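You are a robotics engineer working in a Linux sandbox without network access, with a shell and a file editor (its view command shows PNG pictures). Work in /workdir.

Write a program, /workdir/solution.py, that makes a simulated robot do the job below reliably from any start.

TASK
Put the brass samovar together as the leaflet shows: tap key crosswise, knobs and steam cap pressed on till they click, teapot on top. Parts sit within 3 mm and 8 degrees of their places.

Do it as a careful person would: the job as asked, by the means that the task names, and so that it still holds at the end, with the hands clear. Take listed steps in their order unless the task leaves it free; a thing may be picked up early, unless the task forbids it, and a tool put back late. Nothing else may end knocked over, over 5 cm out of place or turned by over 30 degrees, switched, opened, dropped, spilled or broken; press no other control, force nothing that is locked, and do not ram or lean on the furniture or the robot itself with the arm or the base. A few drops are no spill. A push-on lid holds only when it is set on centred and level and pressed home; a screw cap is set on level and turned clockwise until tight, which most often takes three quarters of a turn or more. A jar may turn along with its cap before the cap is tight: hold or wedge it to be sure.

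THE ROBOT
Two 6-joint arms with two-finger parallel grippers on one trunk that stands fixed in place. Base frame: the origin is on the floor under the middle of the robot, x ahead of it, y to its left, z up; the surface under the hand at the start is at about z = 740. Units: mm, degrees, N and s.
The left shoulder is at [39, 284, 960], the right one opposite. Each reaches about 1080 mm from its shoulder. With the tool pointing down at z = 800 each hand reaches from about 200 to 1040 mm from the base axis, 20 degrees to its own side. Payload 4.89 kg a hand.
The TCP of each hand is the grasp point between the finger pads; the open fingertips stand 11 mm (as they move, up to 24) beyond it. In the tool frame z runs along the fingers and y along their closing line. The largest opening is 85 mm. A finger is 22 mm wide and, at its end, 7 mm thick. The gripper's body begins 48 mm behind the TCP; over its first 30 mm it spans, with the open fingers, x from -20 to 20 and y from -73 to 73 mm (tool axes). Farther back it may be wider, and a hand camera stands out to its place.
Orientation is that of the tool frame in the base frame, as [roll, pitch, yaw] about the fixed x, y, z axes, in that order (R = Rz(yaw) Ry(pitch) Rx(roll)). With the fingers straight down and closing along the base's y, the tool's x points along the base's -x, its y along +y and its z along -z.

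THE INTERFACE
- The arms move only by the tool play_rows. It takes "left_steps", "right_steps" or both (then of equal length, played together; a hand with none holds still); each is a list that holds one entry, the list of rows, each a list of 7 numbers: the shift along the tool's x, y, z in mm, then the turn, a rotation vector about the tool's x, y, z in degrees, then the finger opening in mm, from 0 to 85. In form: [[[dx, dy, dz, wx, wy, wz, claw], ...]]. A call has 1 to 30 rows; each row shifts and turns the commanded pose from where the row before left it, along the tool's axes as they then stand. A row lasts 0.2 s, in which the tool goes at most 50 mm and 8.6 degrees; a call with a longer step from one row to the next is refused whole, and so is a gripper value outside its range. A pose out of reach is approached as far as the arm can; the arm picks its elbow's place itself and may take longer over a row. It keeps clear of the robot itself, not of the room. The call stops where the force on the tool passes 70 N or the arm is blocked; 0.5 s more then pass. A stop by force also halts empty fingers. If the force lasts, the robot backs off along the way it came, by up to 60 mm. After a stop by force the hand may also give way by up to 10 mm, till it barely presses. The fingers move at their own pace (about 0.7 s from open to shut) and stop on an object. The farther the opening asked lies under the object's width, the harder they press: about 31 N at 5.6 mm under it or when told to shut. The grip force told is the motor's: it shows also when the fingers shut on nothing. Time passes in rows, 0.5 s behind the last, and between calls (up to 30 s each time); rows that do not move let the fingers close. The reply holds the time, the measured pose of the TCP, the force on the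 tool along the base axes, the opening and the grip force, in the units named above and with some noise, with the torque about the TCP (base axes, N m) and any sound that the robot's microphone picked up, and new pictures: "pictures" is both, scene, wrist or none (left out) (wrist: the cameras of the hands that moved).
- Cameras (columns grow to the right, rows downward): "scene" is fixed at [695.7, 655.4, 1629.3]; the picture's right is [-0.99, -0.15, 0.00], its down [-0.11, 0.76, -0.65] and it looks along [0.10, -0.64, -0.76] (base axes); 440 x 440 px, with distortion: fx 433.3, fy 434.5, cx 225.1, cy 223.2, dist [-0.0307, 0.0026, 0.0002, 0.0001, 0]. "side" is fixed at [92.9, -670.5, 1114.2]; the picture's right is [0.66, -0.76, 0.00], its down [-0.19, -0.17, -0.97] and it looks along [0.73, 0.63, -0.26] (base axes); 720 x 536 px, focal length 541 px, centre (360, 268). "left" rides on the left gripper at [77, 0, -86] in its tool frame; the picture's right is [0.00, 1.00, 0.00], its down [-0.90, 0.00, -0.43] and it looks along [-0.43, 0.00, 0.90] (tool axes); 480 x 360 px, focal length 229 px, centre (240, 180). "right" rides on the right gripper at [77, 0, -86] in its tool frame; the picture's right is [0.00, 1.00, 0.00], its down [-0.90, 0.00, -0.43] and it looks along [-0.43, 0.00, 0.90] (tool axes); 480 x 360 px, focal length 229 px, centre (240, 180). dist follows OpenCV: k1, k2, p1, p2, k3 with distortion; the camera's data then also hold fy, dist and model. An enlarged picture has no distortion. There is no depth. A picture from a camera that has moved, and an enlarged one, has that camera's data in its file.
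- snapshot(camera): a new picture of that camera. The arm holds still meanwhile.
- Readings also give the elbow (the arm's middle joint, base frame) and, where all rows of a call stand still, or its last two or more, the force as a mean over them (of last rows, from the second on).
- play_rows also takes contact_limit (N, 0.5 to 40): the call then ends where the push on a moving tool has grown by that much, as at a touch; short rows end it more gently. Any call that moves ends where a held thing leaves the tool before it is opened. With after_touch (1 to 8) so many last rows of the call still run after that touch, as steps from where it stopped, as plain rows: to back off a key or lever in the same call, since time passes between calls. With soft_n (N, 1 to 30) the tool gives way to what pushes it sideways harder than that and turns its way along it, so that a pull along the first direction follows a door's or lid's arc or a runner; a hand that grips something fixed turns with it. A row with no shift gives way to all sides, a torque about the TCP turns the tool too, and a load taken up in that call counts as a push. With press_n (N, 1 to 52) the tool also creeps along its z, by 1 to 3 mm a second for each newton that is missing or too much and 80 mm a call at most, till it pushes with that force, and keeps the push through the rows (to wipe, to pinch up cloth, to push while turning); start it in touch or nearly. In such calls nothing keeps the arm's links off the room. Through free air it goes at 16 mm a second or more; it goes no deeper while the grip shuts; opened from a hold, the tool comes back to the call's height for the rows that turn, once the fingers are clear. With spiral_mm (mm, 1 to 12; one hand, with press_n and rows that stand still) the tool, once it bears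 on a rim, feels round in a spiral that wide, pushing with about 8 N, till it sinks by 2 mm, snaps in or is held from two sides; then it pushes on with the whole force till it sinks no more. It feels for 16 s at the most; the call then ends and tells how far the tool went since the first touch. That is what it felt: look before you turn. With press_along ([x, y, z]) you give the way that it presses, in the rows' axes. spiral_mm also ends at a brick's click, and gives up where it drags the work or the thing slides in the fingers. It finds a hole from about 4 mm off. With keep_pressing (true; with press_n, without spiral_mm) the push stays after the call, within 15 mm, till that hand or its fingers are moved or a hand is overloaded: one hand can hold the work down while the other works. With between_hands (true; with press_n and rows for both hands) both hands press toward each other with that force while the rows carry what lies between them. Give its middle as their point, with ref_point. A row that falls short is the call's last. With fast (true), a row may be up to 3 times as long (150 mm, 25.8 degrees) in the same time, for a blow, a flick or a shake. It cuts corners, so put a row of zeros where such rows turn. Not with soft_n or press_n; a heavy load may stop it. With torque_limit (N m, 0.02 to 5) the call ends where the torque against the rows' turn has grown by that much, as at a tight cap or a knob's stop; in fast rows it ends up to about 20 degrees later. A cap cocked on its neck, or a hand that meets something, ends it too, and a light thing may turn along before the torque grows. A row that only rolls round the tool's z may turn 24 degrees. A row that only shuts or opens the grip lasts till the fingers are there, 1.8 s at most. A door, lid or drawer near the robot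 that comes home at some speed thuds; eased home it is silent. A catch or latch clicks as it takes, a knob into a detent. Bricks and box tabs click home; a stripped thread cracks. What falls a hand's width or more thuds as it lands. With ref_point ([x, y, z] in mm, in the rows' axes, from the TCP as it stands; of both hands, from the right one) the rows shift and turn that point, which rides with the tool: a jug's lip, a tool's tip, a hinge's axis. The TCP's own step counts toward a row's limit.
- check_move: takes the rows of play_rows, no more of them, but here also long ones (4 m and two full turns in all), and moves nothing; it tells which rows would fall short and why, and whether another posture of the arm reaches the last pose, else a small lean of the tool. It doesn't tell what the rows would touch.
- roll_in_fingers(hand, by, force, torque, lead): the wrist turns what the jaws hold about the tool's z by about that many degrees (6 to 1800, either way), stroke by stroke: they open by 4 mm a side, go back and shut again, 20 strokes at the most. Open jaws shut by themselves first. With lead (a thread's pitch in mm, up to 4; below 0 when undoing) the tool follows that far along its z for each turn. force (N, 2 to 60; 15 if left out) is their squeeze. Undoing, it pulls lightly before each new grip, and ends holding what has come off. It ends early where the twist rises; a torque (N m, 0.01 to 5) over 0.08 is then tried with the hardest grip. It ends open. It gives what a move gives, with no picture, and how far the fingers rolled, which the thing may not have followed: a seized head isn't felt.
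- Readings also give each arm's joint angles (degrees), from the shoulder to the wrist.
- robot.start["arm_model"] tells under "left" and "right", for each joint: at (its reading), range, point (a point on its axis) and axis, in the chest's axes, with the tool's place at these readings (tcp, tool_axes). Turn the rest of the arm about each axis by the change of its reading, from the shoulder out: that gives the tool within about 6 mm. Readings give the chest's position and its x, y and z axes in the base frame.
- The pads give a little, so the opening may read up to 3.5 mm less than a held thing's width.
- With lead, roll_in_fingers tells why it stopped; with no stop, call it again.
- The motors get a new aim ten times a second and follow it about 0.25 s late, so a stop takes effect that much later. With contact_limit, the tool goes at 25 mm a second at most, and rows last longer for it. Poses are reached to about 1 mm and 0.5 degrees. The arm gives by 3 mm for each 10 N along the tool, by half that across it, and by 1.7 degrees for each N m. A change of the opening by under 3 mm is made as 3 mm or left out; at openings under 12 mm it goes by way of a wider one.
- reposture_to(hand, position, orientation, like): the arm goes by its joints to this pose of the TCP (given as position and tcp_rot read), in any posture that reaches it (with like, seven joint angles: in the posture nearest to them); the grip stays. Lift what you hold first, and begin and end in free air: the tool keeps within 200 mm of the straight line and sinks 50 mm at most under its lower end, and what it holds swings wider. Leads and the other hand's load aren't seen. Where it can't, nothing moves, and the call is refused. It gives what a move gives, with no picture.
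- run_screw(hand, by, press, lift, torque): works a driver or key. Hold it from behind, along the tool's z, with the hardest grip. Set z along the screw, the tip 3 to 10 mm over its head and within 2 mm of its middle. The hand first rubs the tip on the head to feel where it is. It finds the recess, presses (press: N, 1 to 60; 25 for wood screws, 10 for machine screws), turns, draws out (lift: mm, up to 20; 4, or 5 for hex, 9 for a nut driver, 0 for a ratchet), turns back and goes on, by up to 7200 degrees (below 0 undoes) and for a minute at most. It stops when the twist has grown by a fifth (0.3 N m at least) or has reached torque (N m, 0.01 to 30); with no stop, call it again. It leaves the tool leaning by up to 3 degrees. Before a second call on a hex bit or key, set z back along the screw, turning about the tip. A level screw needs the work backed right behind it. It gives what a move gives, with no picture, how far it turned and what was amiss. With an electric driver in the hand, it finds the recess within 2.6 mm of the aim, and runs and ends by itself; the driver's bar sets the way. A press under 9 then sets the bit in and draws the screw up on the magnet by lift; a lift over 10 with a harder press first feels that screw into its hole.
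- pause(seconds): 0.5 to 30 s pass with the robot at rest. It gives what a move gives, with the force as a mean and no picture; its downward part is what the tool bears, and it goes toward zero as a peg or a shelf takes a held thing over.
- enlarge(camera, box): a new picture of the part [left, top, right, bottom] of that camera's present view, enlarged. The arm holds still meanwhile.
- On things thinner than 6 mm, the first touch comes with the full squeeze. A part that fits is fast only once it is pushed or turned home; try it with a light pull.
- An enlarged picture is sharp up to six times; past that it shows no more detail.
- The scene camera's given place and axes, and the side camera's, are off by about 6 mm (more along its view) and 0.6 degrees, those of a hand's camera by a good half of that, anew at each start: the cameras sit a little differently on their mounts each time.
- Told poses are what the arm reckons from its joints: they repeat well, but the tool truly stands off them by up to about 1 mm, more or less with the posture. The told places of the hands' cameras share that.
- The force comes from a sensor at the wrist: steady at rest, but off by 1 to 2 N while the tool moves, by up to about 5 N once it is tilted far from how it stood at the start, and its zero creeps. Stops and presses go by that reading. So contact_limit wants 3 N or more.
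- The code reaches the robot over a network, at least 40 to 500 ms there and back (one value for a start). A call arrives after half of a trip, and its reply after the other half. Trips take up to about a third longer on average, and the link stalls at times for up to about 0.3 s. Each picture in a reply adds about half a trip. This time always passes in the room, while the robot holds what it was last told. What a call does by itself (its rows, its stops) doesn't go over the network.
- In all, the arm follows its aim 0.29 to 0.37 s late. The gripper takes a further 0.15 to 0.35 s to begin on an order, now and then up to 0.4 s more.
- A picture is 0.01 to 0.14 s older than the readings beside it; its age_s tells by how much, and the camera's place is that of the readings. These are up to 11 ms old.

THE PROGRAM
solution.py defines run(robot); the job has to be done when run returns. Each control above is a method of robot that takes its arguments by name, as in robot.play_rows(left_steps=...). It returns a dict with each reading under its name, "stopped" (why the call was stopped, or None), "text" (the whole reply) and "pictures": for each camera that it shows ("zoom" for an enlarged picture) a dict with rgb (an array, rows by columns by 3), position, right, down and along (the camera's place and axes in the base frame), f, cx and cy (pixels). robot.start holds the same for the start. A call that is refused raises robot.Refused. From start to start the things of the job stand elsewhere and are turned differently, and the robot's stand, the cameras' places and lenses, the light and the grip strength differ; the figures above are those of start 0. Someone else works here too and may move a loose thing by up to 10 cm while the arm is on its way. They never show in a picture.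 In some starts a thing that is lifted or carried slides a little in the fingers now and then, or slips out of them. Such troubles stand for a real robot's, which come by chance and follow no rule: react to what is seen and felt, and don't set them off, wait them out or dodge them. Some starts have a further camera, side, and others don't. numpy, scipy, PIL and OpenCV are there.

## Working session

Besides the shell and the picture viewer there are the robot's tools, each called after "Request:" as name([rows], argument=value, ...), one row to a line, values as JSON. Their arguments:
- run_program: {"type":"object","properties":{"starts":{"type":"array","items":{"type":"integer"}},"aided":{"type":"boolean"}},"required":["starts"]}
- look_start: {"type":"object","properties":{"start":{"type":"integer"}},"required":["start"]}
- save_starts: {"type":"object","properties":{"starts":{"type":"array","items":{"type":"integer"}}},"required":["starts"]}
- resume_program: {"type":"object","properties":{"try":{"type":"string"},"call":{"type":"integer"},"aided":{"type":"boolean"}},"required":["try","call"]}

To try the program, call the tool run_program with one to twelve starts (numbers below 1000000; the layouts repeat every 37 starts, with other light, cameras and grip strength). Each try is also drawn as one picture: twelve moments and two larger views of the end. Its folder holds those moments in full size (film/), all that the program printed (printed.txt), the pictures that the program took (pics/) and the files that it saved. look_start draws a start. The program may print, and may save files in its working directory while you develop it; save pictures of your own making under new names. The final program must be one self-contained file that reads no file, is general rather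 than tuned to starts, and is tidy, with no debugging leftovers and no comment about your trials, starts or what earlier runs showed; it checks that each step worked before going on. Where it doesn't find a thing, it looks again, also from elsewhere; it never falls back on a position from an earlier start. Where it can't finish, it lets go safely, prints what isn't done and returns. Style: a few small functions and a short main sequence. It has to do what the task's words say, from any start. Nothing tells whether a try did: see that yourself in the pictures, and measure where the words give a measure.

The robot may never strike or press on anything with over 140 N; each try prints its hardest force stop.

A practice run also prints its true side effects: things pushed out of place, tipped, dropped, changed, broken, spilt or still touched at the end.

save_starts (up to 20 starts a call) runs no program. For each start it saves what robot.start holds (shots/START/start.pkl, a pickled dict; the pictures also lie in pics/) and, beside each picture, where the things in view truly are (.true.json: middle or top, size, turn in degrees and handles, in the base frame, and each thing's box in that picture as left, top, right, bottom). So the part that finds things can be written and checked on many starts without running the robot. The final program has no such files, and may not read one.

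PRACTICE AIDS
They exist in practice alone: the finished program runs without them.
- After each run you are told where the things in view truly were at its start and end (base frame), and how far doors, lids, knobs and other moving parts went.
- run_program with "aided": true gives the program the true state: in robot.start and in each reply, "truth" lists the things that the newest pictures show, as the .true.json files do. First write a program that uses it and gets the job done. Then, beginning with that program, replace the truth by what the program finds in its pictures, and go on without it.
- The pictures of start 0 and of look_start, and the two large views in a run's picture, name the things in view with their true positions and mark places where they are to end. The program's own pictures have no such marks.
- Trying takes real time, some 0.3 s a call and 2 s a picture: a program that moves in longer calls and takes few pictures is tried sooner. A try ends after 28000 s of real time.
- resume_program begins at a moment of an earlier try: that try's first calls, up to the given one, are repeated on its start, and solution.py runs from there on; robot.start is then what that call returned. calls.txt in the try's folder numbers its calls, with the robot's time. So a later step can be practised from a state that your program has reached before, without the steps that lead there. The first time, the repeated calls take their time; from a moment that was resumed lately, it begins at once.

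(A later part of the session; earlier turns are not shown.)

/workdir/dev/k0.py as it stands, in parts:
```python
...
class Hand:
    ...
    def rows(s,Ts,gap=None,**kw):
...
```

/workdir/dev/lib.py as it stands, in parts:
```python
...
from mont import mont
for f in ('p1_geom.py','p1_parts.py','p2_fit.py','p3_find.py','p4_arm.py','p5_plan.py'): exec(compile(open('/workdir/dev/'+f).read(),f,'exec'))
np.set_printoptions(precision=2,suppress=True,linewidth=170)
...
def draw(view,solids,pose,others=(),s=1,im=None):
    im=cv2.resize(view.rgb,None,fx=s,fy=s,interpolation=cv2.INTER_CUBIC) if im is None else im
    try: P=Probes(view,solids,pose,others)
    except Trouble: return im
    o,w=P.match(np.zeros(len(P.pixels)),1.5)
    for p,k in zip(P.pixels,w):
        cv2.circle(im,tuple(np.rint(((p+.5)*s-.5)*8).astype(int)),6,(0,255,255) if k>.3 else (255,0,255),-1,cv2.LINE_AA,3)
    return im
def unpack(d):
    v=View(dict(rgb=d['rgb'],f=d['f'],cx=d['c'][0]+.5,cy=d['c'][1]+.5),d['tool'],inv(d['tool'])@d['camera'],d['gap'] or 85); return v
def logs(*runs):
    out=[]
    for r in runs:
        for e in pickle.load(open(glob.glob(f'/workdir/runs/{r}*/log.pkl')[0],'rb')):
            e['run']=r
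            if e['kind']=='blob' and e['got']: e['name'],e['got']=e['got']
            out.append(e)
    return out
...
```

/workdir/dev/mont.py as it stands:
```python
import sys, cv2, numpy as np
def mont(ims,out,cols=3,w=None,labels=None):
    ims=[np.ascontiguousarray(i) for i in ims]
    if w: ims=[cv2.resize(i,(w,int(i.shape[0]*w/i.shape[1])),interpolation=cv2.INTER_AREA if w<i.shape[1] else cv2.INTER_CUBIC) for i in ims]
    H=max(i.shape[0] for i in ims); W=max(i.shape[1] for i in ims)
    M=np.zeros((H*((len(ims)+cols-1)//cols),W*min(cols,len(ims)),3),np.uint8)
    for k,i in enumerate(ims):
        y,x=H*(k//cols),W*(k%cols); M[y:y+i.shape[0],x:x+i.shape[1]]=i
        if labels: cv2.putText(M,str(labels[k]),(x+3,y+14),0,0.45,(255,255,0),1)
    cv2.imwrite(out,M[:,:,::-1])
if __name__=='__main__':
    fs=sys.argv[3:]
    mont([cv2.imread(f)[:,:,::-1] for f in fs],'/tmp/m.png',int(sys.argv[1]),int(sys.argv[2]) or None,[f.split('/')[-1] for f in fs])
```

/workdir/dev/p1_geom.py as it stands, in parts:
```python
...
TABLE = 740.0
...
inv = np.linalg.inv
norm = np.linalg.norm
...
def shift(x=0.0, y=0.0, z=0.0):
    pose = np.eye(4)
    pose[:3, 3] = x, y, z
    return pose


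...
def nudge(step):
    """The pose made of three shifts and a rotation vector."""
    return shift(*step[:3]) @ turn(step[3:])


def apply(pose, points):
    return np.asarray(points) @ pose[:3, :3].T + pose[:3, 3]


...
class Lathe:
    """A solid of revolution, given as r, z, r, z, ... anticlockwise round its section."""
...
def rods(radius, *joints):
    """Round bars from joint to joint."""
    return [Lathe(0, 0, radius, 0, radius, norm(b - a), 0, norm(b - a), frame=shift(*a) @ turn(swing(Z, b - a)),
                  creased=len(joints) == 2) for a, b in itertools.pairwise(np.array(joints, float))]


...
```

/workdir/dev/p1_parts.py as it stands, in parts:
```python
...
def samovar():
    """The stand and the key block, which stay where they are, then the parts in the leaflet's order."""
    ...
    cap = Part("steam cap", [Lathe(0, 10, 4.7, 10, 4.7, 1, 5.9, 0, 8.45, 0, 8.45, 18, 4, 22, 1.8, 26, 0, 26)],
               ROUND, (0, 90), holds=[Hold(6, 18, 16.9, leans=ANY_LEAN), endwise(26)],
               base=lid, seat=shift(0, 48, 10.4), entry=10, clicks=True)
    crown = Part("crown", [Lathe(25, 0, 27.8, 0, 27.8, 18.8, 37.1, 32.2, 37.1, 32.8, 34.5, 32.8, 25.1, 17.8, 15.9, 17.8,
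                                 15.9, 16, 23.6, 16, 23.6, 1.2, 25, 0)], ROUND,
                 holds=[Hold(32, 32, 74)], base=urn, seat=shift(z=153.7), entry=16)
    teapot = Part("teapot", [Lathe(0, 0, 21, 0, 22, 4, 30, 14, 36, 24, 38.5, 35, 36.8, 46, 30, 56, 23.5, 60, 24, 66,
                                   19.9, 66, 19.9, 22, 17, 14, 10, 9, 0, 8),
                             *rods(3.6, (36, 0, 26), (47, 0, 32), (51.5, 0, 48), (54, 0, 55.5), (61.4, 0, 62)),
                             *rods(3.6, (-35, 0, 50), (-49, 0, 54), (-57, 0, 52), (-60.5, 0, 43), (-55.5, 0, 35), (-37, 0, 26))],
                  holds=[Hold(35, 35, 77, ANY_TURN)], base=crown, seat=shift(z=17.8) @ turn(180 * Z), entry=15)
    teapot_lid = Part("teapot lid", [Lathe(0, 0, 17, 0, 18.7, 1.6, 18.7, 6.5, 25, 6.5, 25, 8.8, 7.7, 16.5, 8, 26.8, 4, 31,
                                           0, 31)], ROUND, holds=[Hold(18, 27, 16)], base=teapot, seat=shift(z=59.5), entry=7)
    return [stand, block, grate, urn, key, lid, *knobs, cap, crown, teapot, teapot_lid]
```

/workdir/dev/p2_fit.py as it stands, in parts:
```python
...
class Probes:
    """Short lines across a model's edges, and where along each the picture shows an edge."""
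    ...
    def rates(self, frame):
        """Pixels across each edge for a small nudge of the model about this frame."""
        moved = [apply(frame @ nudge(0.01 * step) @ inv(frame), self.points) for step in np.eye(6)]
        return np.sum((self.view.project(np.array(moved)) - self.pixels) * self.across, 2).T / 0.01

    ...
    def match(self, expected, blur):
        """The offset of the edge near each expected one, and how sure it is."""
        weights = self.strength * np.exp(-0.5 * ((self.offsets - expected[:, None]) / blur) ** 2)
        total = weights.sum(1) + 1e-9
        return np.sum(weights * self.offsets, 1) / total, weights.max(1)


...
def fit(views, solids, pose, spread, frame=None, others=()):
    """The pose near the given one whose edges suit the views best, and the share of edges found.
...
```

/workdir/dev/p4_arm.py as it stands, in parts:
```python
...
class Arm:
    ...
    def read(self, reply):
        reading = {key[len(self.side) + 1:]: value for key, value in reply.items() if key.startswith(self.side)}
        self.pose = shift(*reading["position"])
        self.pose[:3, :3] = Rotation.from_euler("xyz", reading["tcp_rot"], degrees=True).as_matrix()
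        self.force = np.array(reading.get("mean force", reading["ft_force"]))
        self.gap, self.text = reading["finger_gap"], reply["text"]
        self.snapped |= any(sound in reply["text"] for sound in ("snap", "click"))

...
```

View /tmp/m.png

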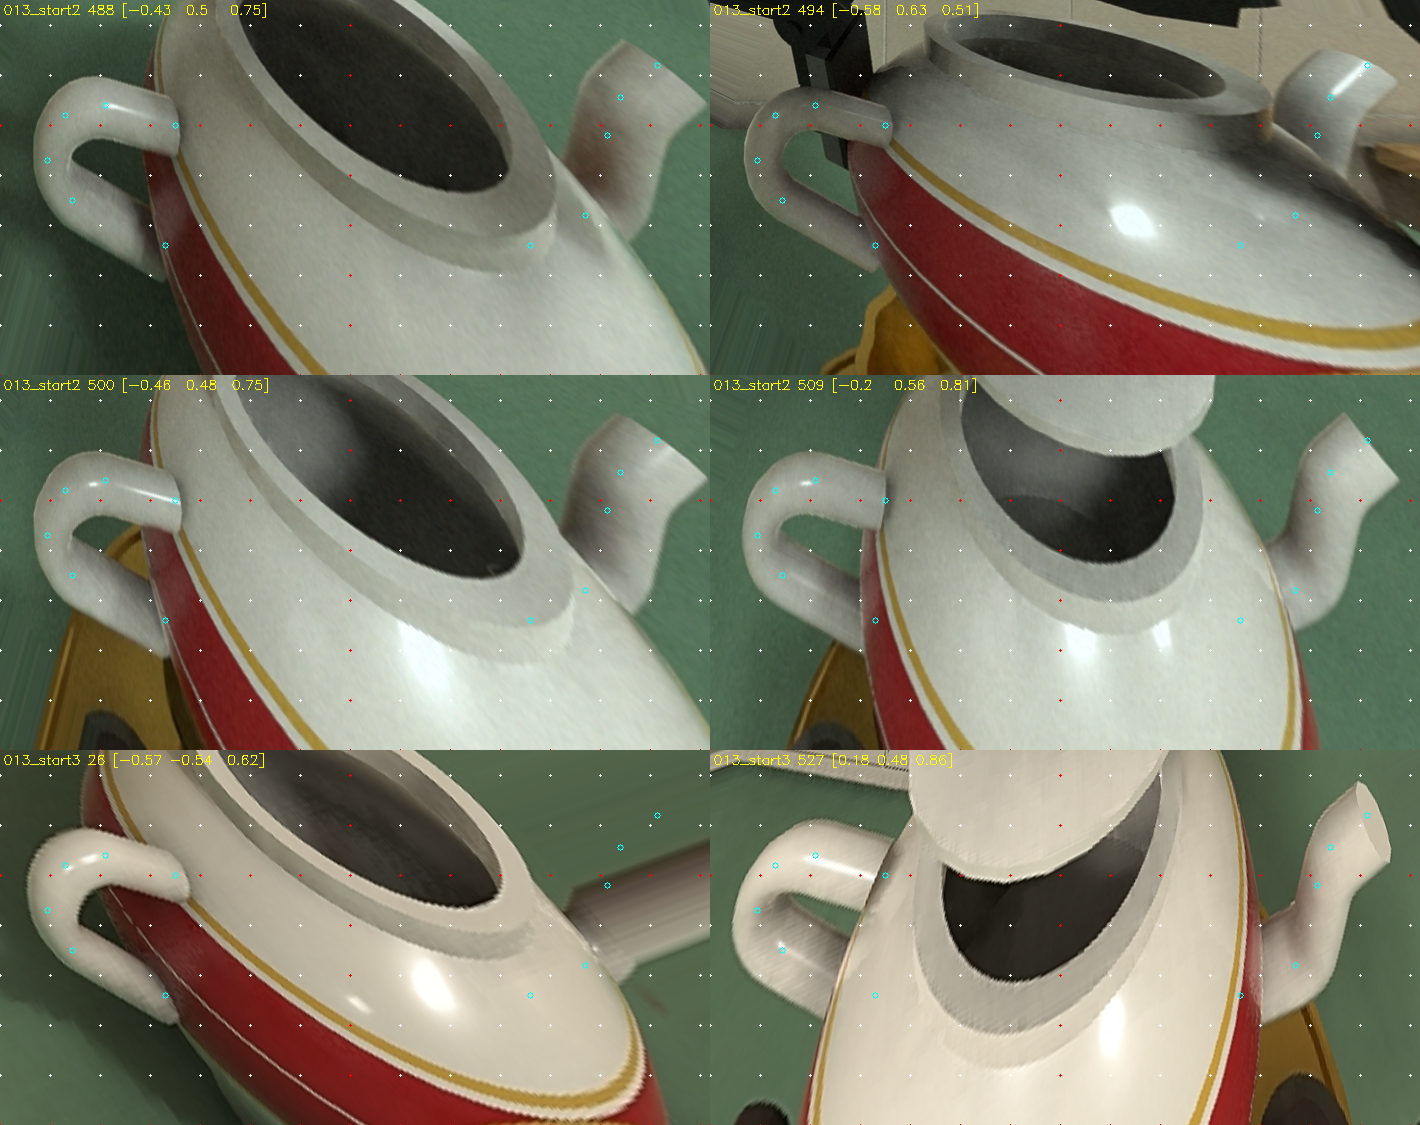

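```bash
cd /workdir && sed -n '/#478 PLAN teapot/,/PLAN teapot lid/p' runs/013_start3/dbg.txt | cut -c1-170; sed -n '/PLAN teapot [lr]/,/PLAN teapot lid/p' runs/013_start2/dbg.txt | cut -c1-170; cd dev; cat > /tmp/a.py <<'EOF'
import sys; sys.path.insert(0,'/workdir/dev')
from lib import *
from scipy.optimize import least_squares
L=[e for e in logs('010_start0','013_start1','013_start2','013_start3','013_start4') if e.get('name')=='teapot' and e['n'] not in (444,453,462,471,451,460,469,478,480)]
body=[p for p in samovar() if p.name=='teapot'][0].solids[0]
sp=np.array([4.8,36,26,48.5,33,52,47,54.5,54.5,62.5,60]); ha=np.array([3.4,-35,50,-49,54,-57,52,-60.5,43,-55.5,35,-37,26])
J=lambda p:np.insert(p[1:].reshape(-1,2),1,0,1)
for e in L: e['v']=unpack(e['view'])
for it in range(4):
    S=[body,*rods(sp[0],*J(sp)),*rods(ha[0],*J(ha))]; sup=[]
    for e in L:
        e['got'],s=fit([e['v']],S,e['got'],np.array([1,1,.7,.3,.3,4])); sup.append(s)
    print(np.round(sup,2),np.mean(sup))
    for p in sp,ha:
        rays=[]
        for e in L:
            try: P=Probes(e['v'],rods(p[0],*J(p)),e['got'],[([body],e['got'])])
            except Trouble: continue
            o,w=P.match(np.zeros(len(P.pixels)),.7*P.scale); px=P.pixels+o[:,None]*P.across
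            d=np.insert((px-e['v'].centre)/e['v'].f,2,1,1)@(inv(e['got'])@e['v'].camera)[:3,:3].T; d/=norm(d,axis=1)[:,None]
            rays+=[(apply(inv(e['got']),e['v'].eye),k) for k in d[w>.4]]
        O,D=np.array(rays).transpose(1,0,2); p0=p.copy()
        def res(q):
            j=J(q); pts=np.vstack([np.linspace(a,b,30) for a,b in zip(j,j[1:])])
            return np.r_[norm(np.cross(pts[None]-O[:,None],D[:,None]),axis=2).min(1)-q[0],1.5*(q-p0)]
        p[:]=least_squares(res,p,loss='soft_l1',f_scale=.3).x; print(len(O),p.round(1))
print([ (e['n'],round(np.degrees(np.arctan2(e['got'][1,0],e['got'][0,0])),1)) for e in L])
mont([draw(e['v'],S,e['got']) for e in L[1:17:2]],'/tmp/m.png',4,420)
EOF
OMP_NUM_THREADS=1 python /tmp/a.py
```

```text
  874 #478 PLAN teapot right w 77 SEAT az-124 tilt20 q6 -54 sp24 -> az70 tilt20 q6 134 sp28 0.1s
  875 #480   look table teapot sup 0.62 0.62 d [-0.3 -0.3  0.5] [0. 0. 0.] at [ 896.7 -347.4  741.1] 
  881 #482     lower z 778.2 to go [-0.9 -0.6 -1. ] F [ 0.4 -1.4  1. ] gap 85.3  
  892 #486   look hand  teapot sup 0.61 0.62 d [ 0.7 -0.1  0.5] [-0.1  1.5 -0. ] at [819.7 102.6 985.3] 
  892 #487   look seat  crown out of sight
  897 #489     lower z 991.5 to go [ -0.1  -0.1 -10.4] F [-0.9 -1.5 -0.7] gap 80.0 touch 
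  899 #490     feel_down z 991.5 to go [0. 0. 0.] F [-0.3 -1.3 -1.2] gap 80.0  
  900 #491     feel_down z 991.5 to go [-0.  -0.1 -1.5] F [-0.8 -1.1  1. ] gap 80.0  
  902 #492     feel_down z 991.3 to go [ 0.1  0.1 -2.8] F [ 1.8 -1.4  2.8] gap 80.0  
  903 #493     feel_down z 991.3 to go [ 0.2  0.1 -4.3] F [-0.3 -1.   6.2] gap 80.0  
  905 #494     feel_down z 991.2 to go [ 0.1  0.  -5.7] F [-0.8 -1.1  8.1] gap 80.0  
  906 #495     feel_down z 991.4 to go [-0.   0.  -1.3] F [ 0.6 -1.   2.4] gap 80.0  
  910 #498   look put   teapot sup 0.58 0.71 d [-1.6 -4.3 -0.3] [-2.7  1.3  6.2] at [816.9  93.8 951.7] 
  910 #498 TROUBLE in move : the teapot does not sit right
  910 #498 PLAN teapot left w 77 SEAT az51 tilt7 q6 -108 sp40 -> az50 tilt10 q6 -114 sp41 0.1s
  921 #501   look put   teapot sup 0.72 0.72 d [-0.2  0.6  0.4] [0.7 0.4 0.4] at [816.5  94.8 952. ] 
  926 #503     lower z 990.1 to go [ 0.5 -0.1 -0.8] F [-0.6 -0.5  1.3] gap 85.3  
  932 #507   look hand  teapot sup 0.63 0.63 d [ 3.  -0.2 -1.8] [-0.4  3.3  0.7] at [822.1 103.5 987.9] 
  932 #508   look seat  crown sup 0.50 0.50 d [ 0.4 -0.1  0. ] [ 0.  0. -0.] at [819.6  99.6 934.1] 
  938 #510     lower z 989.6 to go [ 0.1  0.3 -9.4] F [-1.  -0.3  0.8] gap 77.7 touch 
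  939 #511     feel_down z 989.6 to go [0. 0. 0.] F [-1.  -0.3  0.4] gap 77.7  
  941 #512     feel_down z 989.5 to go [ 0.2  0.1 -1.4] F [-1.3 -0.2  2.8] gap 77.7  
  942 #513     feel_down z 989.5 to go [ 0.1  0.1 -2.9] F [-1.  -0.1  5.2] gap 77.7  
  944 #514     feel_down z 989.5 to go [ 0.   0.1 -4.4] F [-1.   0.   8.6] gap 77.7  
  945 #515     feel_down z 989.5 to go [ 0.   0.1 -0.9] F [-0.9 -0.2  3.6] gap 77.7  
  950 #518   look put   teapot sup 0.69 0.69 d [-0.3 -0.7  1.3] [-0.4 -0.2 -0.2] at [819.4  98.7 953.3] 
  950 #518 PLAN teapot lid left w 16 SEAT az-10 tilt10 q6 11 sp58 -> az-21 tilt10 q6 -7 sp44 0.2s
  857 #486 PLAN teapot right w 77 SEAT az69 tilt20 q6 -89 sp43 -> az41 tilt20 q6 -26 sp44 0.1s
  862 #488   look table teapot sup 0.67 0.67 d [-1.2  0.3 -0.1] [ 0.  -0.  -0.4] at [ 917.5 -508.   740.1] 
  869 #490     lower z 777.1 to go [ 0.9  0.4 -1.7] F [1.3 1.2 2. ] gap 85.3  
  879 #494   look hand  teapot sup 0.61 0.61 d [0.7 0.1 0.4] [ 0.2 -0.2  2.1] at [870.  -48.7 983.5] 
  879 #495   look seat  crown sup 0.63 0.63 d [-0.1  0.   0.3] [-0. -0. -0.] at [870.3 -49.5 934.8] 
  886 #497     lower z 991.2 to go [-0.9 -0.1 -8.4] F [1.2 1.5 3.3] gap 80.1 touch 
  890 #500   look put   teapot sup 0.68 0.68 d [ 1.4 -0.2  0.6] [ 0.  -0.  -1.3] at [871.8 -49.7 953.2] 
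  890 #500 PLAN teapot lid right w 16 SEAT az50 tilt20 q6 -11 sp33 -> az19 tilt20 q6 -4 sp39 0.1s
[0.75 0.63 0.65 0.75 0.78 0.68 0.59 0.69 0.53 0.76 0.64 0.67 0.69 0.72 0.71 0.67 0.71 0.54 0.67] 0.6752783487048258
555 [ 4.7 35.9 26.1 48.3 33.2 52.5 46.9 54.5 54.4 62.3 60.6]
626 [  3.5 -35.   49.9 -49.5  54.  -57.2  52.1 -60.5  42.9 -55.7  35.5 -37.1  25.8]
[0.77 0.67 0.65 0.76 0.79 0.71 0.62 0.72 0.55 0.78 0.67 0.7  0.69 0.72 0.71 0.67 0.73 0.57 0.68] 0.69381319103278
570 [ 4.7 35.8 26.5 48.4 33.4 52.7 46.8 54.4 54.3 62.1 60.8]
680 [  3.6 -35.   49.8 -50.   54.  -57.2  52.  -60.5  42.8 -55.8  35.9 -37.1  25.7]
[0.78 0.7  0.67 0.77 0.8  0.73 0.64 0.74 0.57 0.79 0.7  0.73 0.69 0.73 0.72 0.67 0.74 0.58 0.68] 0.705927180434301
582 [ 4.7 35.7 26.9 48.7 33.8 52.7 46.8 54.5 54.2 62.1 60.8]
692 [  3.6 -35.   49.8 -50.2  54.  -57.2  51.9 -60.5  42.8 -56.   36.2 -37.2  25.6]
[0.78 0.71 0.67 0.78 0.8  0.73 0.64 0.74 0.57 0.79 0.72 0.75 0.68 0.73 0.73 0.68 0.75 0.58 0.68] 0.711635277936229
594 [ 4.7 35.6 27.  48.8 34.1 52.7 46.7 54.5 54.1 62.1 60.8]
697 [  3.6 -35.   49.8 -50.3  54.  -57.3  51.8 -60.4  42.8 -56.1  36.2 -37.2  25.5]
[(43, np.float64(29.5)), (261, np.float64(29.6)), (268, np.float64(-86.5)), (42, np.float64(-1.0)), (58, np.float64(118.3)), (488, np.float64(118.4)), (494, np.float64(87.2)), (500, np.float64(89.5)), (509, np.float64(89.3)), (26, np.float64(-103.1)), (435, np.float64(-103.2)), (442, np.float64(-103.2)), (486, np.float64(95.4)), (498, np.float64(95.5)), (501, np.float64(95.7)), (507, np.float64(90.0)), (518, np.float64(89.6)), (527, np.float64(89.3)), (26, np.float64(87.4))]
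```

View /tmp/m.png

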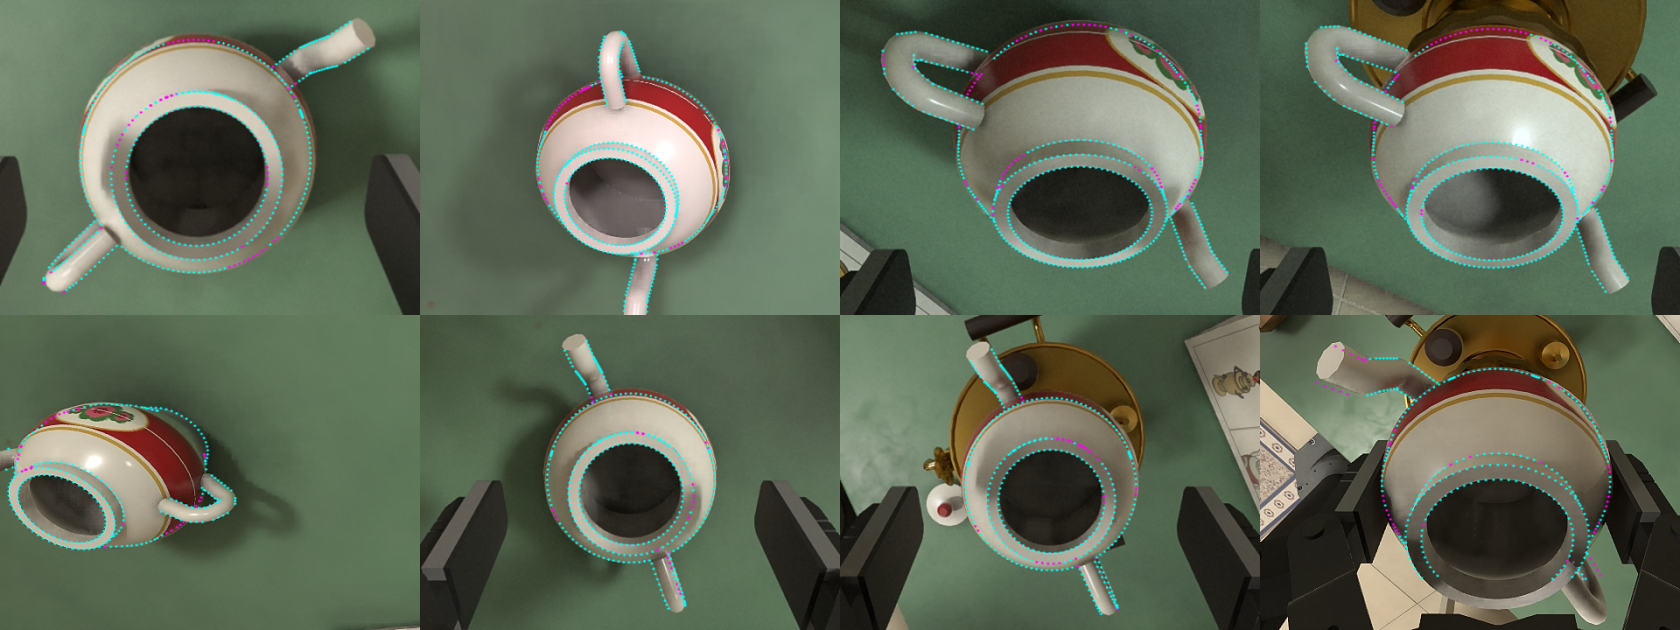

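```bash
cd /workdir/dev && python - <<'EOF'
s=open('p1_parts.py').read()
s=s.replace("""*rods(3.6, (36, 0, 26), (47, 0, 32), (51.5, 0, 48), (54, 0, 55.5), (61.4, 0, 62)),""","""*rods(4.7, (35.6, 0, 27), (48.8, 0, 34), (52.7, 0, 46.7), (54.5, 0, 54), (62, 0, 60.8)),""")
s=s.replace("""(-35, 0, 50), (-49, 0, 54), (-57, 0, 52), (-60.5, 0, 43), (-55.5, 0, 35), (-37, 0, 26)""","""(-35, 0, 50), (-50, 0, 54), (-57, 0, 52), (-60.4, 0, 43), (-56, 0, 36), (-37, 0, 25.5)""")
open('p1_parts.py','w').write(s)
EOF
cat > refine.py <<'EOF'
from lib import *
def refine(L,S,iters=(4,3,3,2,2,1.5),sig=.3,which=None):
    for e in L: e['v']=unpack(e['view'])
    for blur in iters:
        idx={}; n=0; pri=[]; rows=[]; sup=[]
        for si,s in enumerate(S):
            if isinstance(s,Lathe) and len(s.corners)>4 and (which is None or si in which):
                g=np.full(s.corners.shape,sig); g[s.corners[:,0]==0,0]=1e-4
                if si==0: g[s.corners[:,1]==0,1]=1e-4
                idx[si]=np.arange(n,n+g.size+3); n+=g.size+3; pri+=list(g.ravel())+[.2 if si else 1e-4]*3
        nm=n
        for e in L:
            Q=e['got']
            try: pr=Probes(e['v'],S,Q,e.get('occ',()))
            except Trouble: continue
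            off,w=pr.match(np.zeros(len(pr.points)),blur); sup.append(w.mean())
            loc=apply(inv(Q),pr.points); G=pr.rates(Q)[:,:3]; done=np.zeros(len(loc),bool); Jm=np.zeros((len(loc),nm))
            for si in idx:
                s=S[si]; l=apply(inv(s.frame),loc); rz=np.c_[np.hypot(l[:,0],l[:,1]),l[:,2]]
                t=np.clip(np.sum((rz[:,None]-s.corners[:-1])*s.sides,2)/np.sum(s.sides**2,1),0,1)
                d=norm(rz[:,None]-s.corners[:-1]-t[...,None]*s.sides,axis=2); j=d.argmin(1); on=(d.min(1)<1e-3)&~done; done|=on
                t=t[np.arange(len(j)),j]; Gl=G@s.frame[:3,:3]
                gr=np.sum(Gl[:,:2]*l[:,:2],1)/np.maximum(rz[:,0],1e-6); gz=Gl[:,2]
                A=np.zeros((len(loc),len(s.corners),2)); ar=np.arange(len(j))
                for jj,ww in ((j,1-t),(j+1,t)): A[ar,jj,0]+=ww*gr*on; A[ar,jj,1]+=ww*gz*on
                Jm[:,idx[si]]=np.c_[A.reshape(len(loc),-1),G*on[:,None]]
            F=shift(*Q[:3,3]); rest=e['kind'] in('table','blob') and Q[2,2]>.9
            rows.append((e,np.r_[np.arange(nm),np.arange(n,n+6)],np.c_[Jm,pr.rates(F)],off,w,F)); n+=6
            pri+=[2,2,.05,.01,.01,3] if rest else [2,2,1,2,2,3]
        H=np.diag(1/np.array(pri)**2); b=np.zeros(n)
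        for e,c,J,o,w,F in rows: H[np.ix_(c,c)]+=.1*J.T*w@J; b[c]+=.1*J.T*w@o
        x=np.linalg.solve(H,b)
        for e,c,J,o,w,F in rows: e['got']=F@nudge(x[c[-6:]])@inv(F)@e['got']
        for si,c in idx.items(): S[si]=Lathe(*(S[si].corners+x[c[:-3]].reshape(-1,2)).ravel(),frame=shift(*x[c[-3:]])@S[si].frame)
        print(np.mean(sup).round(3),end=' ',flush=True)
    for si in idx: print('\n',si,S[si].frame[:3,3].round(1),' '.join('%.1f,%.1f'%tuple(c) for c in S[si].corners))
    return S
RUNS='010_start0','013_start1','013_start2','013_start3','013_start4'
EOF
cat > /tmp/a.py <<'EOF'
import sys; sys.path.insert(0,'/workdir/dev')
from refine import *
P={p.name:p for p in samovar()}
A=logs(*RUNS)
L=[e for e in A if e.get('name')=='teapot' and e['n'] not in (444,453,462,471,451,460,469,478,480,486)]
S=P['teapot'].solids
S[0]=Lathe(0,0,21,0,22,4,30.5,13,36.8,24,39.5,35,37.5,46,30,56,23.5,60,24,66,19.9,66,19.9,22,17,14,10,9,0,8)
for e in L:
    if e['kind'] in('table','blob'): e['got']=shift(z=TABLE+.2-e['got'][2,3])@e['got']
    e['got']=fit([unpack(e['view'])],S,e['got'],np.array([1,1,.1 if e['kind'] in('table','blob') else 1,0,0,3]))[0]
S=refine(L,S,(6,5,4,4,3,3,2,2))
ims=[draw(e['v'],S,e['got']) for e in L[1:17:4]]
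K=[e for e in A if e.get('name')=='tap key']
for e in K: print(e['run'],e['n'],e['kind'],e['got'][:3,3],e['got'][2,:3])
ims+=[draw(unpack(e['view']),P['tap key'].solids,e['got']) for e in K if e['kind']!='blob'][2:14]
mont(ims,'/tmp/m.png',4,420)
EOF
OMP_NUM_THREADS=1 python /tmp/a.py
```

```text
0.876 0.862 0.844 0.848 0.819 0.828 0.78 0.796 
 0 [ 0.  0. -0.] 0.0,-0.0 20.6,-0.3 21.9,4.1 29.2,13.8 36.9,24.1 39.3,31.6 37.1,47.2 30.0,55.7 23.1,59.8 24.0,66.0 19.8,66.0 19.9,22.0 17.0,14.0 10.0,9.0 0.0,8.0
010_start0 15 blob [962.7   37.47 739.8 ] [ 0. -0.  1.]
010_start0 64 table [961.73  39.07 740.71] [ 0. -0.  1.]
010_start0 70 hand  [799.99 219.98 757.78] [0.01 0.   1.  ]
010_start0 90 table [800.47 220.42 740.57] [0. 0. 1.]
010_start0 96 hand  [779.64 -50.13 858.36] [0.01 0.   1.  ]
010_start0 102 put   [781.52 -50.28 821.4 ] [0.   0.01 1.  ]
013_start1 15 blob [747.04 216.09 752.5 ] [ 0.    0.98 -0.17]
013_start1 114 table [746.99 215.08 751.82] [-0.   -0.98 -0.17]
013_start1 121 hand  [780.08 -49.46 857.68] [-0.   -0.01  1.  ]
013_start1 127 put   [781.61 -51.81 820.45] [ 0.   -0.01  1.  ]
013_start2 13 blob [799.91 419.53 739.8 ] [-0.  0.  1.]
013_start2 223 table [799.38 419.17 740.01] [0. 0. 1.]
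013_start2 229 hand  [780.33 -49.27 859.02] [0.01 0.01 1.  ]
013_start2 235 put   [780.2  -50.89 820.84] [0.   0.01 1.  ]
013_start3 16 blob [707.25 107.16 739.73] [ 0. -0.  1.]
013_start3 52 table [707.47 107.57 740.67] [ 0. -0.  1.]
013_start3 58 hand  [740.29 280.34 758.72] [0. 0. 1.]
013_start3 78 table [740.39 279.64 740.73] [ 0. -0.  1.]
013_start3 84 hand  [729.46  98.8  857.18] [-0.01  0.01  1.  ]
013_start3 90 put   [729.99  99.34 820.88] [-0.  0.  1.]
013_start4 14 blob [758.61 503.37 739.88] [0. 0. 1.]
```

View /tmp/m.png

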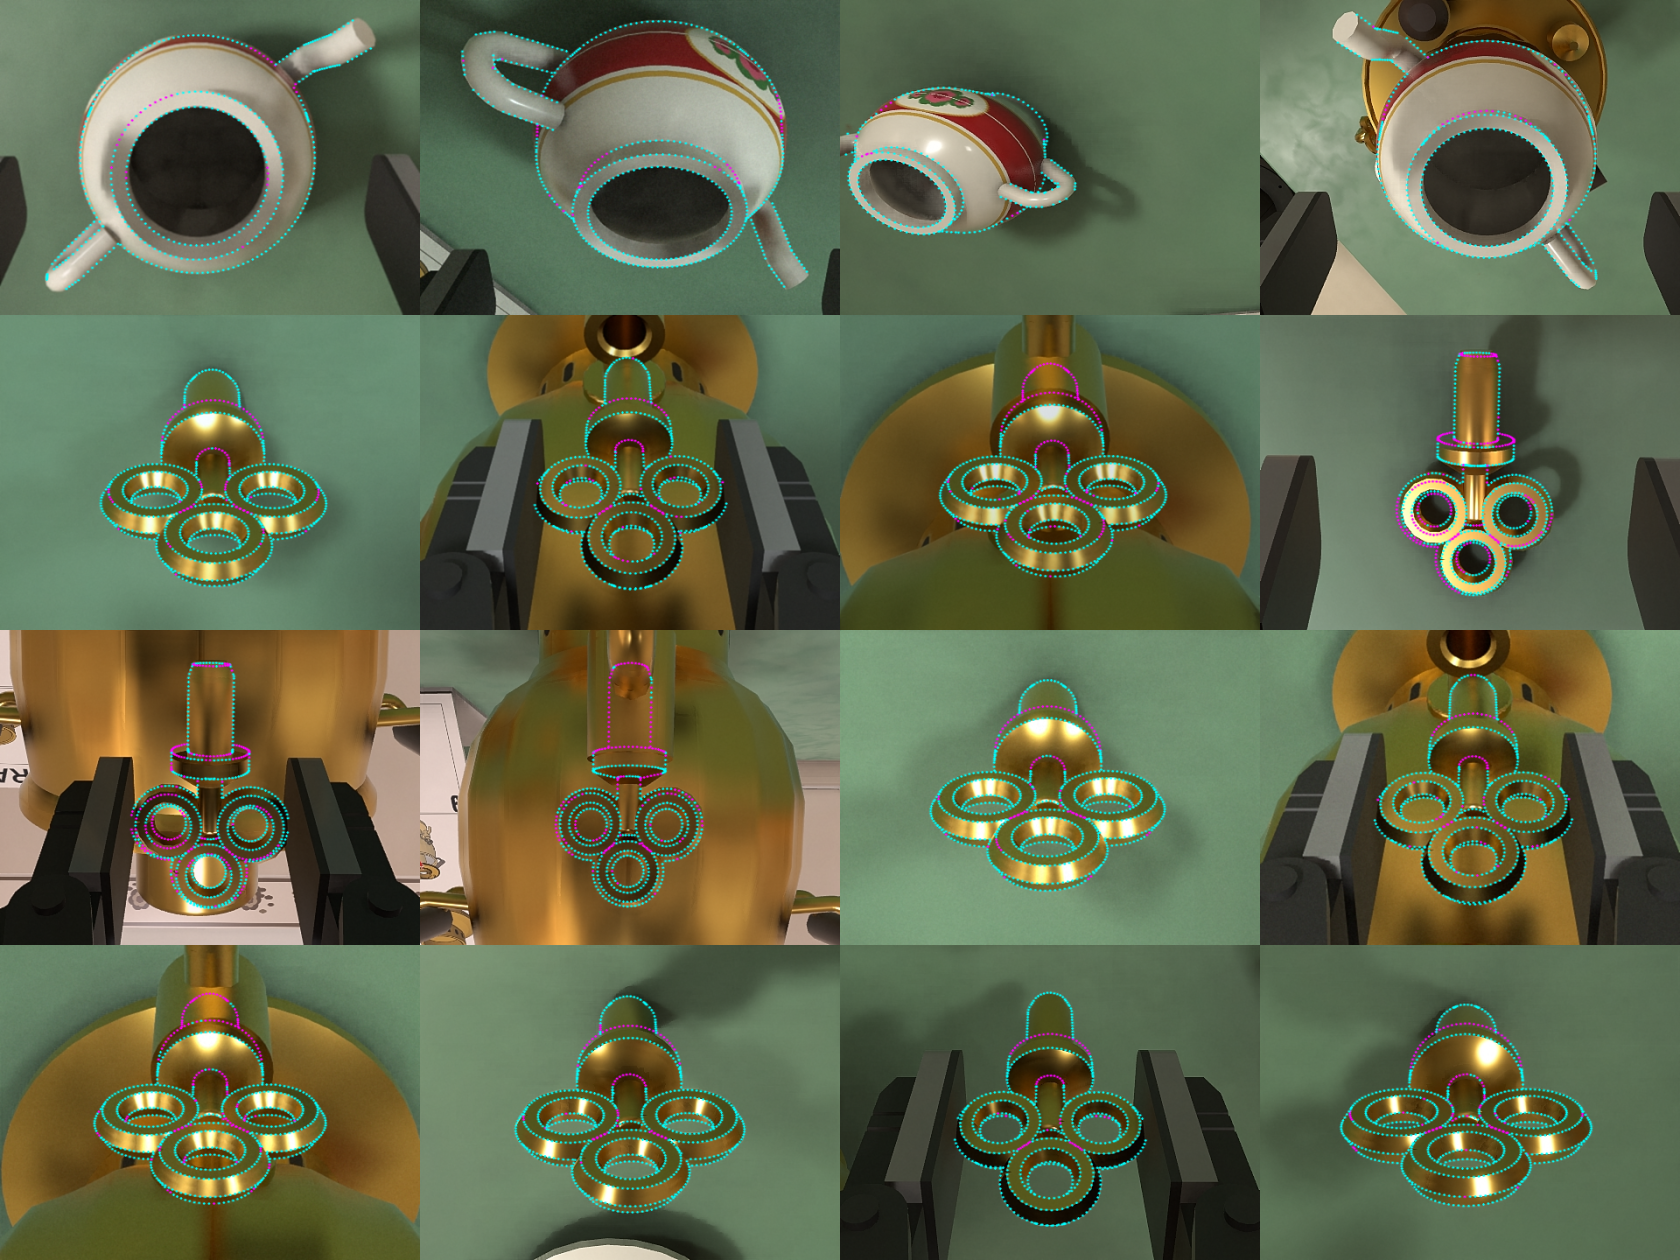

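```bash
cd /workdir && grep -B6 -A6 "left the tool" runs/013_start2/dbg.txt | cut -c1-260; echo; grep -B6 -A8 "left the tool" runs/013_start4/dbg.txt | cut -c1-260; ls runs/013_start4 runs/013_start4/film; cat runs/013_start4/printed.txt
```

```text
  440 #282     press z 947.7 to go [ 0.2  0.4 -6.1] F [ 1.1  3.6 13.2] gap 22.1  
  441 #283     press z 947.0 to go [ 0.3  0.6 -7.6] F [ 0.1  2.5 16.6] gap 22.1  ['heard: snap']
  443 #284     press z 947.1 to go [ 0.1  0.4 -1.6] F [0.5 2.1 7.1] gap 22.1  
  447 #286 PLAN steam cap right w 16.9 ('rest', array([ 693.4, -268.8,  748.4]), 0) az-0 tilt0 q6 -74 sp60 -> az-150 tilt0 q6 60 sp53 4.5s
  456 #288   look table steam cap sup 0.77 0.77 d [ 2.2 -0.1 -0.3] [ 0.  -0.   0.2] at [ 702.4 -113.1  748.2] 
  462 #290     lower z 767.7 to go [ 0.  -0.8  0.6] F [0.3 0.3 0.8] gap 31.7  
  469 #293     move z 805.3 to go [  0.3 -96.7 -19.3] F [0.3 0.2 1. ] gap 0.0 STOP stopped in row 12 (right hand): the held thing left the tool; the commanded pose is now the measured one 
  469 #293 DO put_back
  475 #296 SCAN right [ 701.9 -185.9  860.7] missing 1
  475 #298   blob [ 665.2 -184.3] ('steam cap', '[ 668.2 -182.5  748.4]', 'tilt 90 yaw 117') 0.74 0.59 0.73 0.37
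  475 #298 TROUBLE in move : the right arm stopped in row 12 (right hand): the held thing left the tool; the commanded pose is now the measured one
  475 #298 PLAN steam cap left w 16.9 ('rest', array([819.8, 180. , 740. ]), 1) az-153 tilt20 q6 -124 sp27 -> az-110 tilt70 q6 32 sp19 4.4s
  491 #301   look table steam cap sup 0.85 0.85 d [-0.2  0.1  0.5] [-0.   0.  -0.1] at [ 656.5 -188.4  749. ] 
  498 #303     lower z 768.5 to go [ 1.   0.8 -0.1] F [-0.5 -0.  -0.9] gap 31.2  
  512 #308   look hand  steam cap sup 0.69 0.69 d [-0.1 -0.2  0.3] [-0.1  0.2 -0.5] at [819.3 178.6 759.2] 
  517 #310     lower z 763.0 to go [ 0.2  0.9 -9.5] F [-1.  -1.  -1.8] gap 16.9 touch 
  521 #312 PLAN steam cap right w 16.9 SEAT az40 tilt20 q6 -10 sp31 -> az20 tilt20 q6 -5 sp36 0.2s

   64 #55   look seat  stand sup 0.70 0.70 d [-0.7 -0.   0.3] [ 0.  0. -0.] at [819.9  99.8 739.9] 
   72 #57     lower z 807.3 to go [-0.2 -0.2 -8.9] F [ 0.1 -0.7  0. ] gap 12.0 touch 
   75 #60   look put   grate sup 0.62 0.62 d [ 0.3 -0.  -0.3] [0.1 0.1 0. ] at [820.2  99.8 769.7] 
   75 #60 PLAN urn left w 44.8 SEAT az-71 tilt10 q6 -76 sp61 -> az20 tilt10 q6 35 sp52 0.2s
   79 #62   look table urn sup 0.78 0.78 d [-0.3  0.2  0.3] [ 0.  0. -0.] at [840.8 315.1 739.7] 
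   85 #64     lower z 903.4 to go [-0.7  0.5 -0.7] F [-0.1  0.1  0.2] gap 58.4  
   90 #67     move z 1007.4 to go [ -13.5 -128.   -26.1] F [-0.3  0.1 -0.7] gap 20.4 STOP stopped in row 7 (left hand): the held thing left the tool; the commanded pose is now the measured one 
   90 #67 DO put_back
   95 #70 SCAN left [ 831.7  227.4 1062.5] missing 1
   95 #72   blob [571.7  22.4] None 
   95 #73   blob [730.1 257.3] None 
   95 #74   blob [ 909.5 -678. ] None 
   95 #75   blob [1166.6  -15.6] None 
   95 #76   blob [1217.4  -50.7] None 
   95 #77   blob [698.8 157.9] None 
--
   95 #80   blob [ 976.6 -577.1] None 
   95 #81   blob [690.8 166.6] None 
   95 #82   blob [1098.3    7.7] None 
   95 #83   blob [720.8 146.7] None 
   95 #84   blob [ 990.5 -536.6] None 
   95 #85   blob [ 930.4 -570.3] None 
   95 #85 TROUBLE in move : the left arm stopped in row 7 (left hand): the held thing left the tool; the commanded pose is now the measured one
  102 #86 SCAN left [ 719.7  340.  1090.4] missing 1
  102 #88   blob [748.3 235.3] None 0.19 0.19 0.18
  102 #89   blob [1071.9 -164.1] None 
  102 #90   blob [552.9 660.8] None 
  102 #91   blob [551.7 203.2] None 
  102 #92   blob [551.8 236.2] None 
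  102 #93   blob [551.9 269.3] None 
  102 #94   blob [552.  302.4] None 
runs/013_start4:
calls.txt
dbg.txt
f009.jpg
f010.jpg
f011.jpg
f012.jpg
f013.jpg
f014.jpg
f015.jpg
f016.jpg
f017.jpg
f018.jpg
f019.jpg
f020.jpg
f021.jpg
f022.jpg
f025.jpg
f026.jpg
f027.jpg
f028.jpg
f029.jpg
f030.jpg
f031.jpg
f032.jpg
f033.jpg
f034.jpg
f035.jpg
f036.jpg
f037.jpg
f038.jpg
f042.jpg
f043.jpg
f048.jpg
f054.jpg
f055.jpg
f060.jpg
f062.jpg
f072.jpg
f073.jpg
f074.jpg
f075.jpg
f076.jpg
f077.jpg
f078.jpg
f079.jpg
f080.jpg
f081.jpg
f082.jpg
f083.jpg
f084.jpg
f085.jpg
f088.jpg
f089.jpg
f090.jpg
f091.jpg
f092.jpg
f093.jpg
f094.jpg
f095.jpg
f096.jpg
f097.jpg
f098.jpg
f099.jpg
f100.jpg
f101.jpg
f104.jpg
f105.jpg
f106.jpg
f107.jpg
f108.jpg
f109.jpg
f110.jpg
f111.jpg
f112.jpg
f113.jpg
f114.jpg
f115.jpg
f116.jpg
f117.jpg
f121.jpg
f122.jpg
f123.jpg
f124.jpg
f125.jpg
f126.jpg
f127.jpg
f128.jpg
f129.jpg
f130.jpg
f131.jpg
f132.jpg
f133.jpg
f134.jpg
f137.jpg
f138.jpg
f139.jpg
f140.jpg
f141.jpg
f142.jpg
f143.jpg
f144.jpg
f145.jpg
f146.jpg
f147.jpg
f148.jpg
f149.jpg
f150.jpg
f154.jpg
f155.jpg
f156.jpg
f157.jpg
f158.jpg
f159.jpg
f160.jpg
f161.jpg
f162.jpg
f163.jpg
f164.jpg
f165.jpg
f166.jpg
f167.jpg
f170.jpg
f171.jpg
f172.jpg
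f173.jpg
f174.jpg
f175.jpg
f176.jpg
f177.jpg
f178.jpg
f179.jpg
f180.jpg
f181.jpg
f182.jpg
f183.jpg
f186.jpg
f187.jpg
f188.jpg
f189.jpg
f190.jpg
f191.jpg
f192.jpg
f193.jpg
f194.jpg
f195.jpg
f196.jpg
f197.jpg
f198.jpg
f199.jpg
f203.jpg
f204.jpg
f205.jpg
f206.jpg
f207.jpg
f208.jpg
f209.jpg
f210.jpg
f211.jpg
f212.jpg
f213.jpg
f214.jpg
f215.jpg
f216.jpg
f219.jpg
f220.jpg
f221.jpg
f222.jpg
f223.jpg
f224.jpg
f225.jpg
f226.jpg
f227.jpg
f228.jpg
f229.jpg
f230.jpg
f231.jpg
f232.jpg
f235.jpg
f236.jpg
f237.jpg
f238.jpg
f239.jpg
f240.jpg
f241.jpg
f242.jpg
f243.jpg
f244.jpg
f245.jpg
f246.jpg
f247.jpg
f248.jpg
film
film.png
log.pkl
pics
printed.txt
solution.py

runs/013_start4/film:
00_0s.png
01_12s.png
02_31s.png
03_46s.png
04_64s.png
05_79s.png
06_95s.png
07_109s.png
08_131s.png
09_148s.png
10_176s.png
11_194s.png
Stopped, because the urn is nowhere to be seen. Not in place: urn, tap key, lid, left knob, right knob, steam cap, crown, teapot, teapot lid.
```

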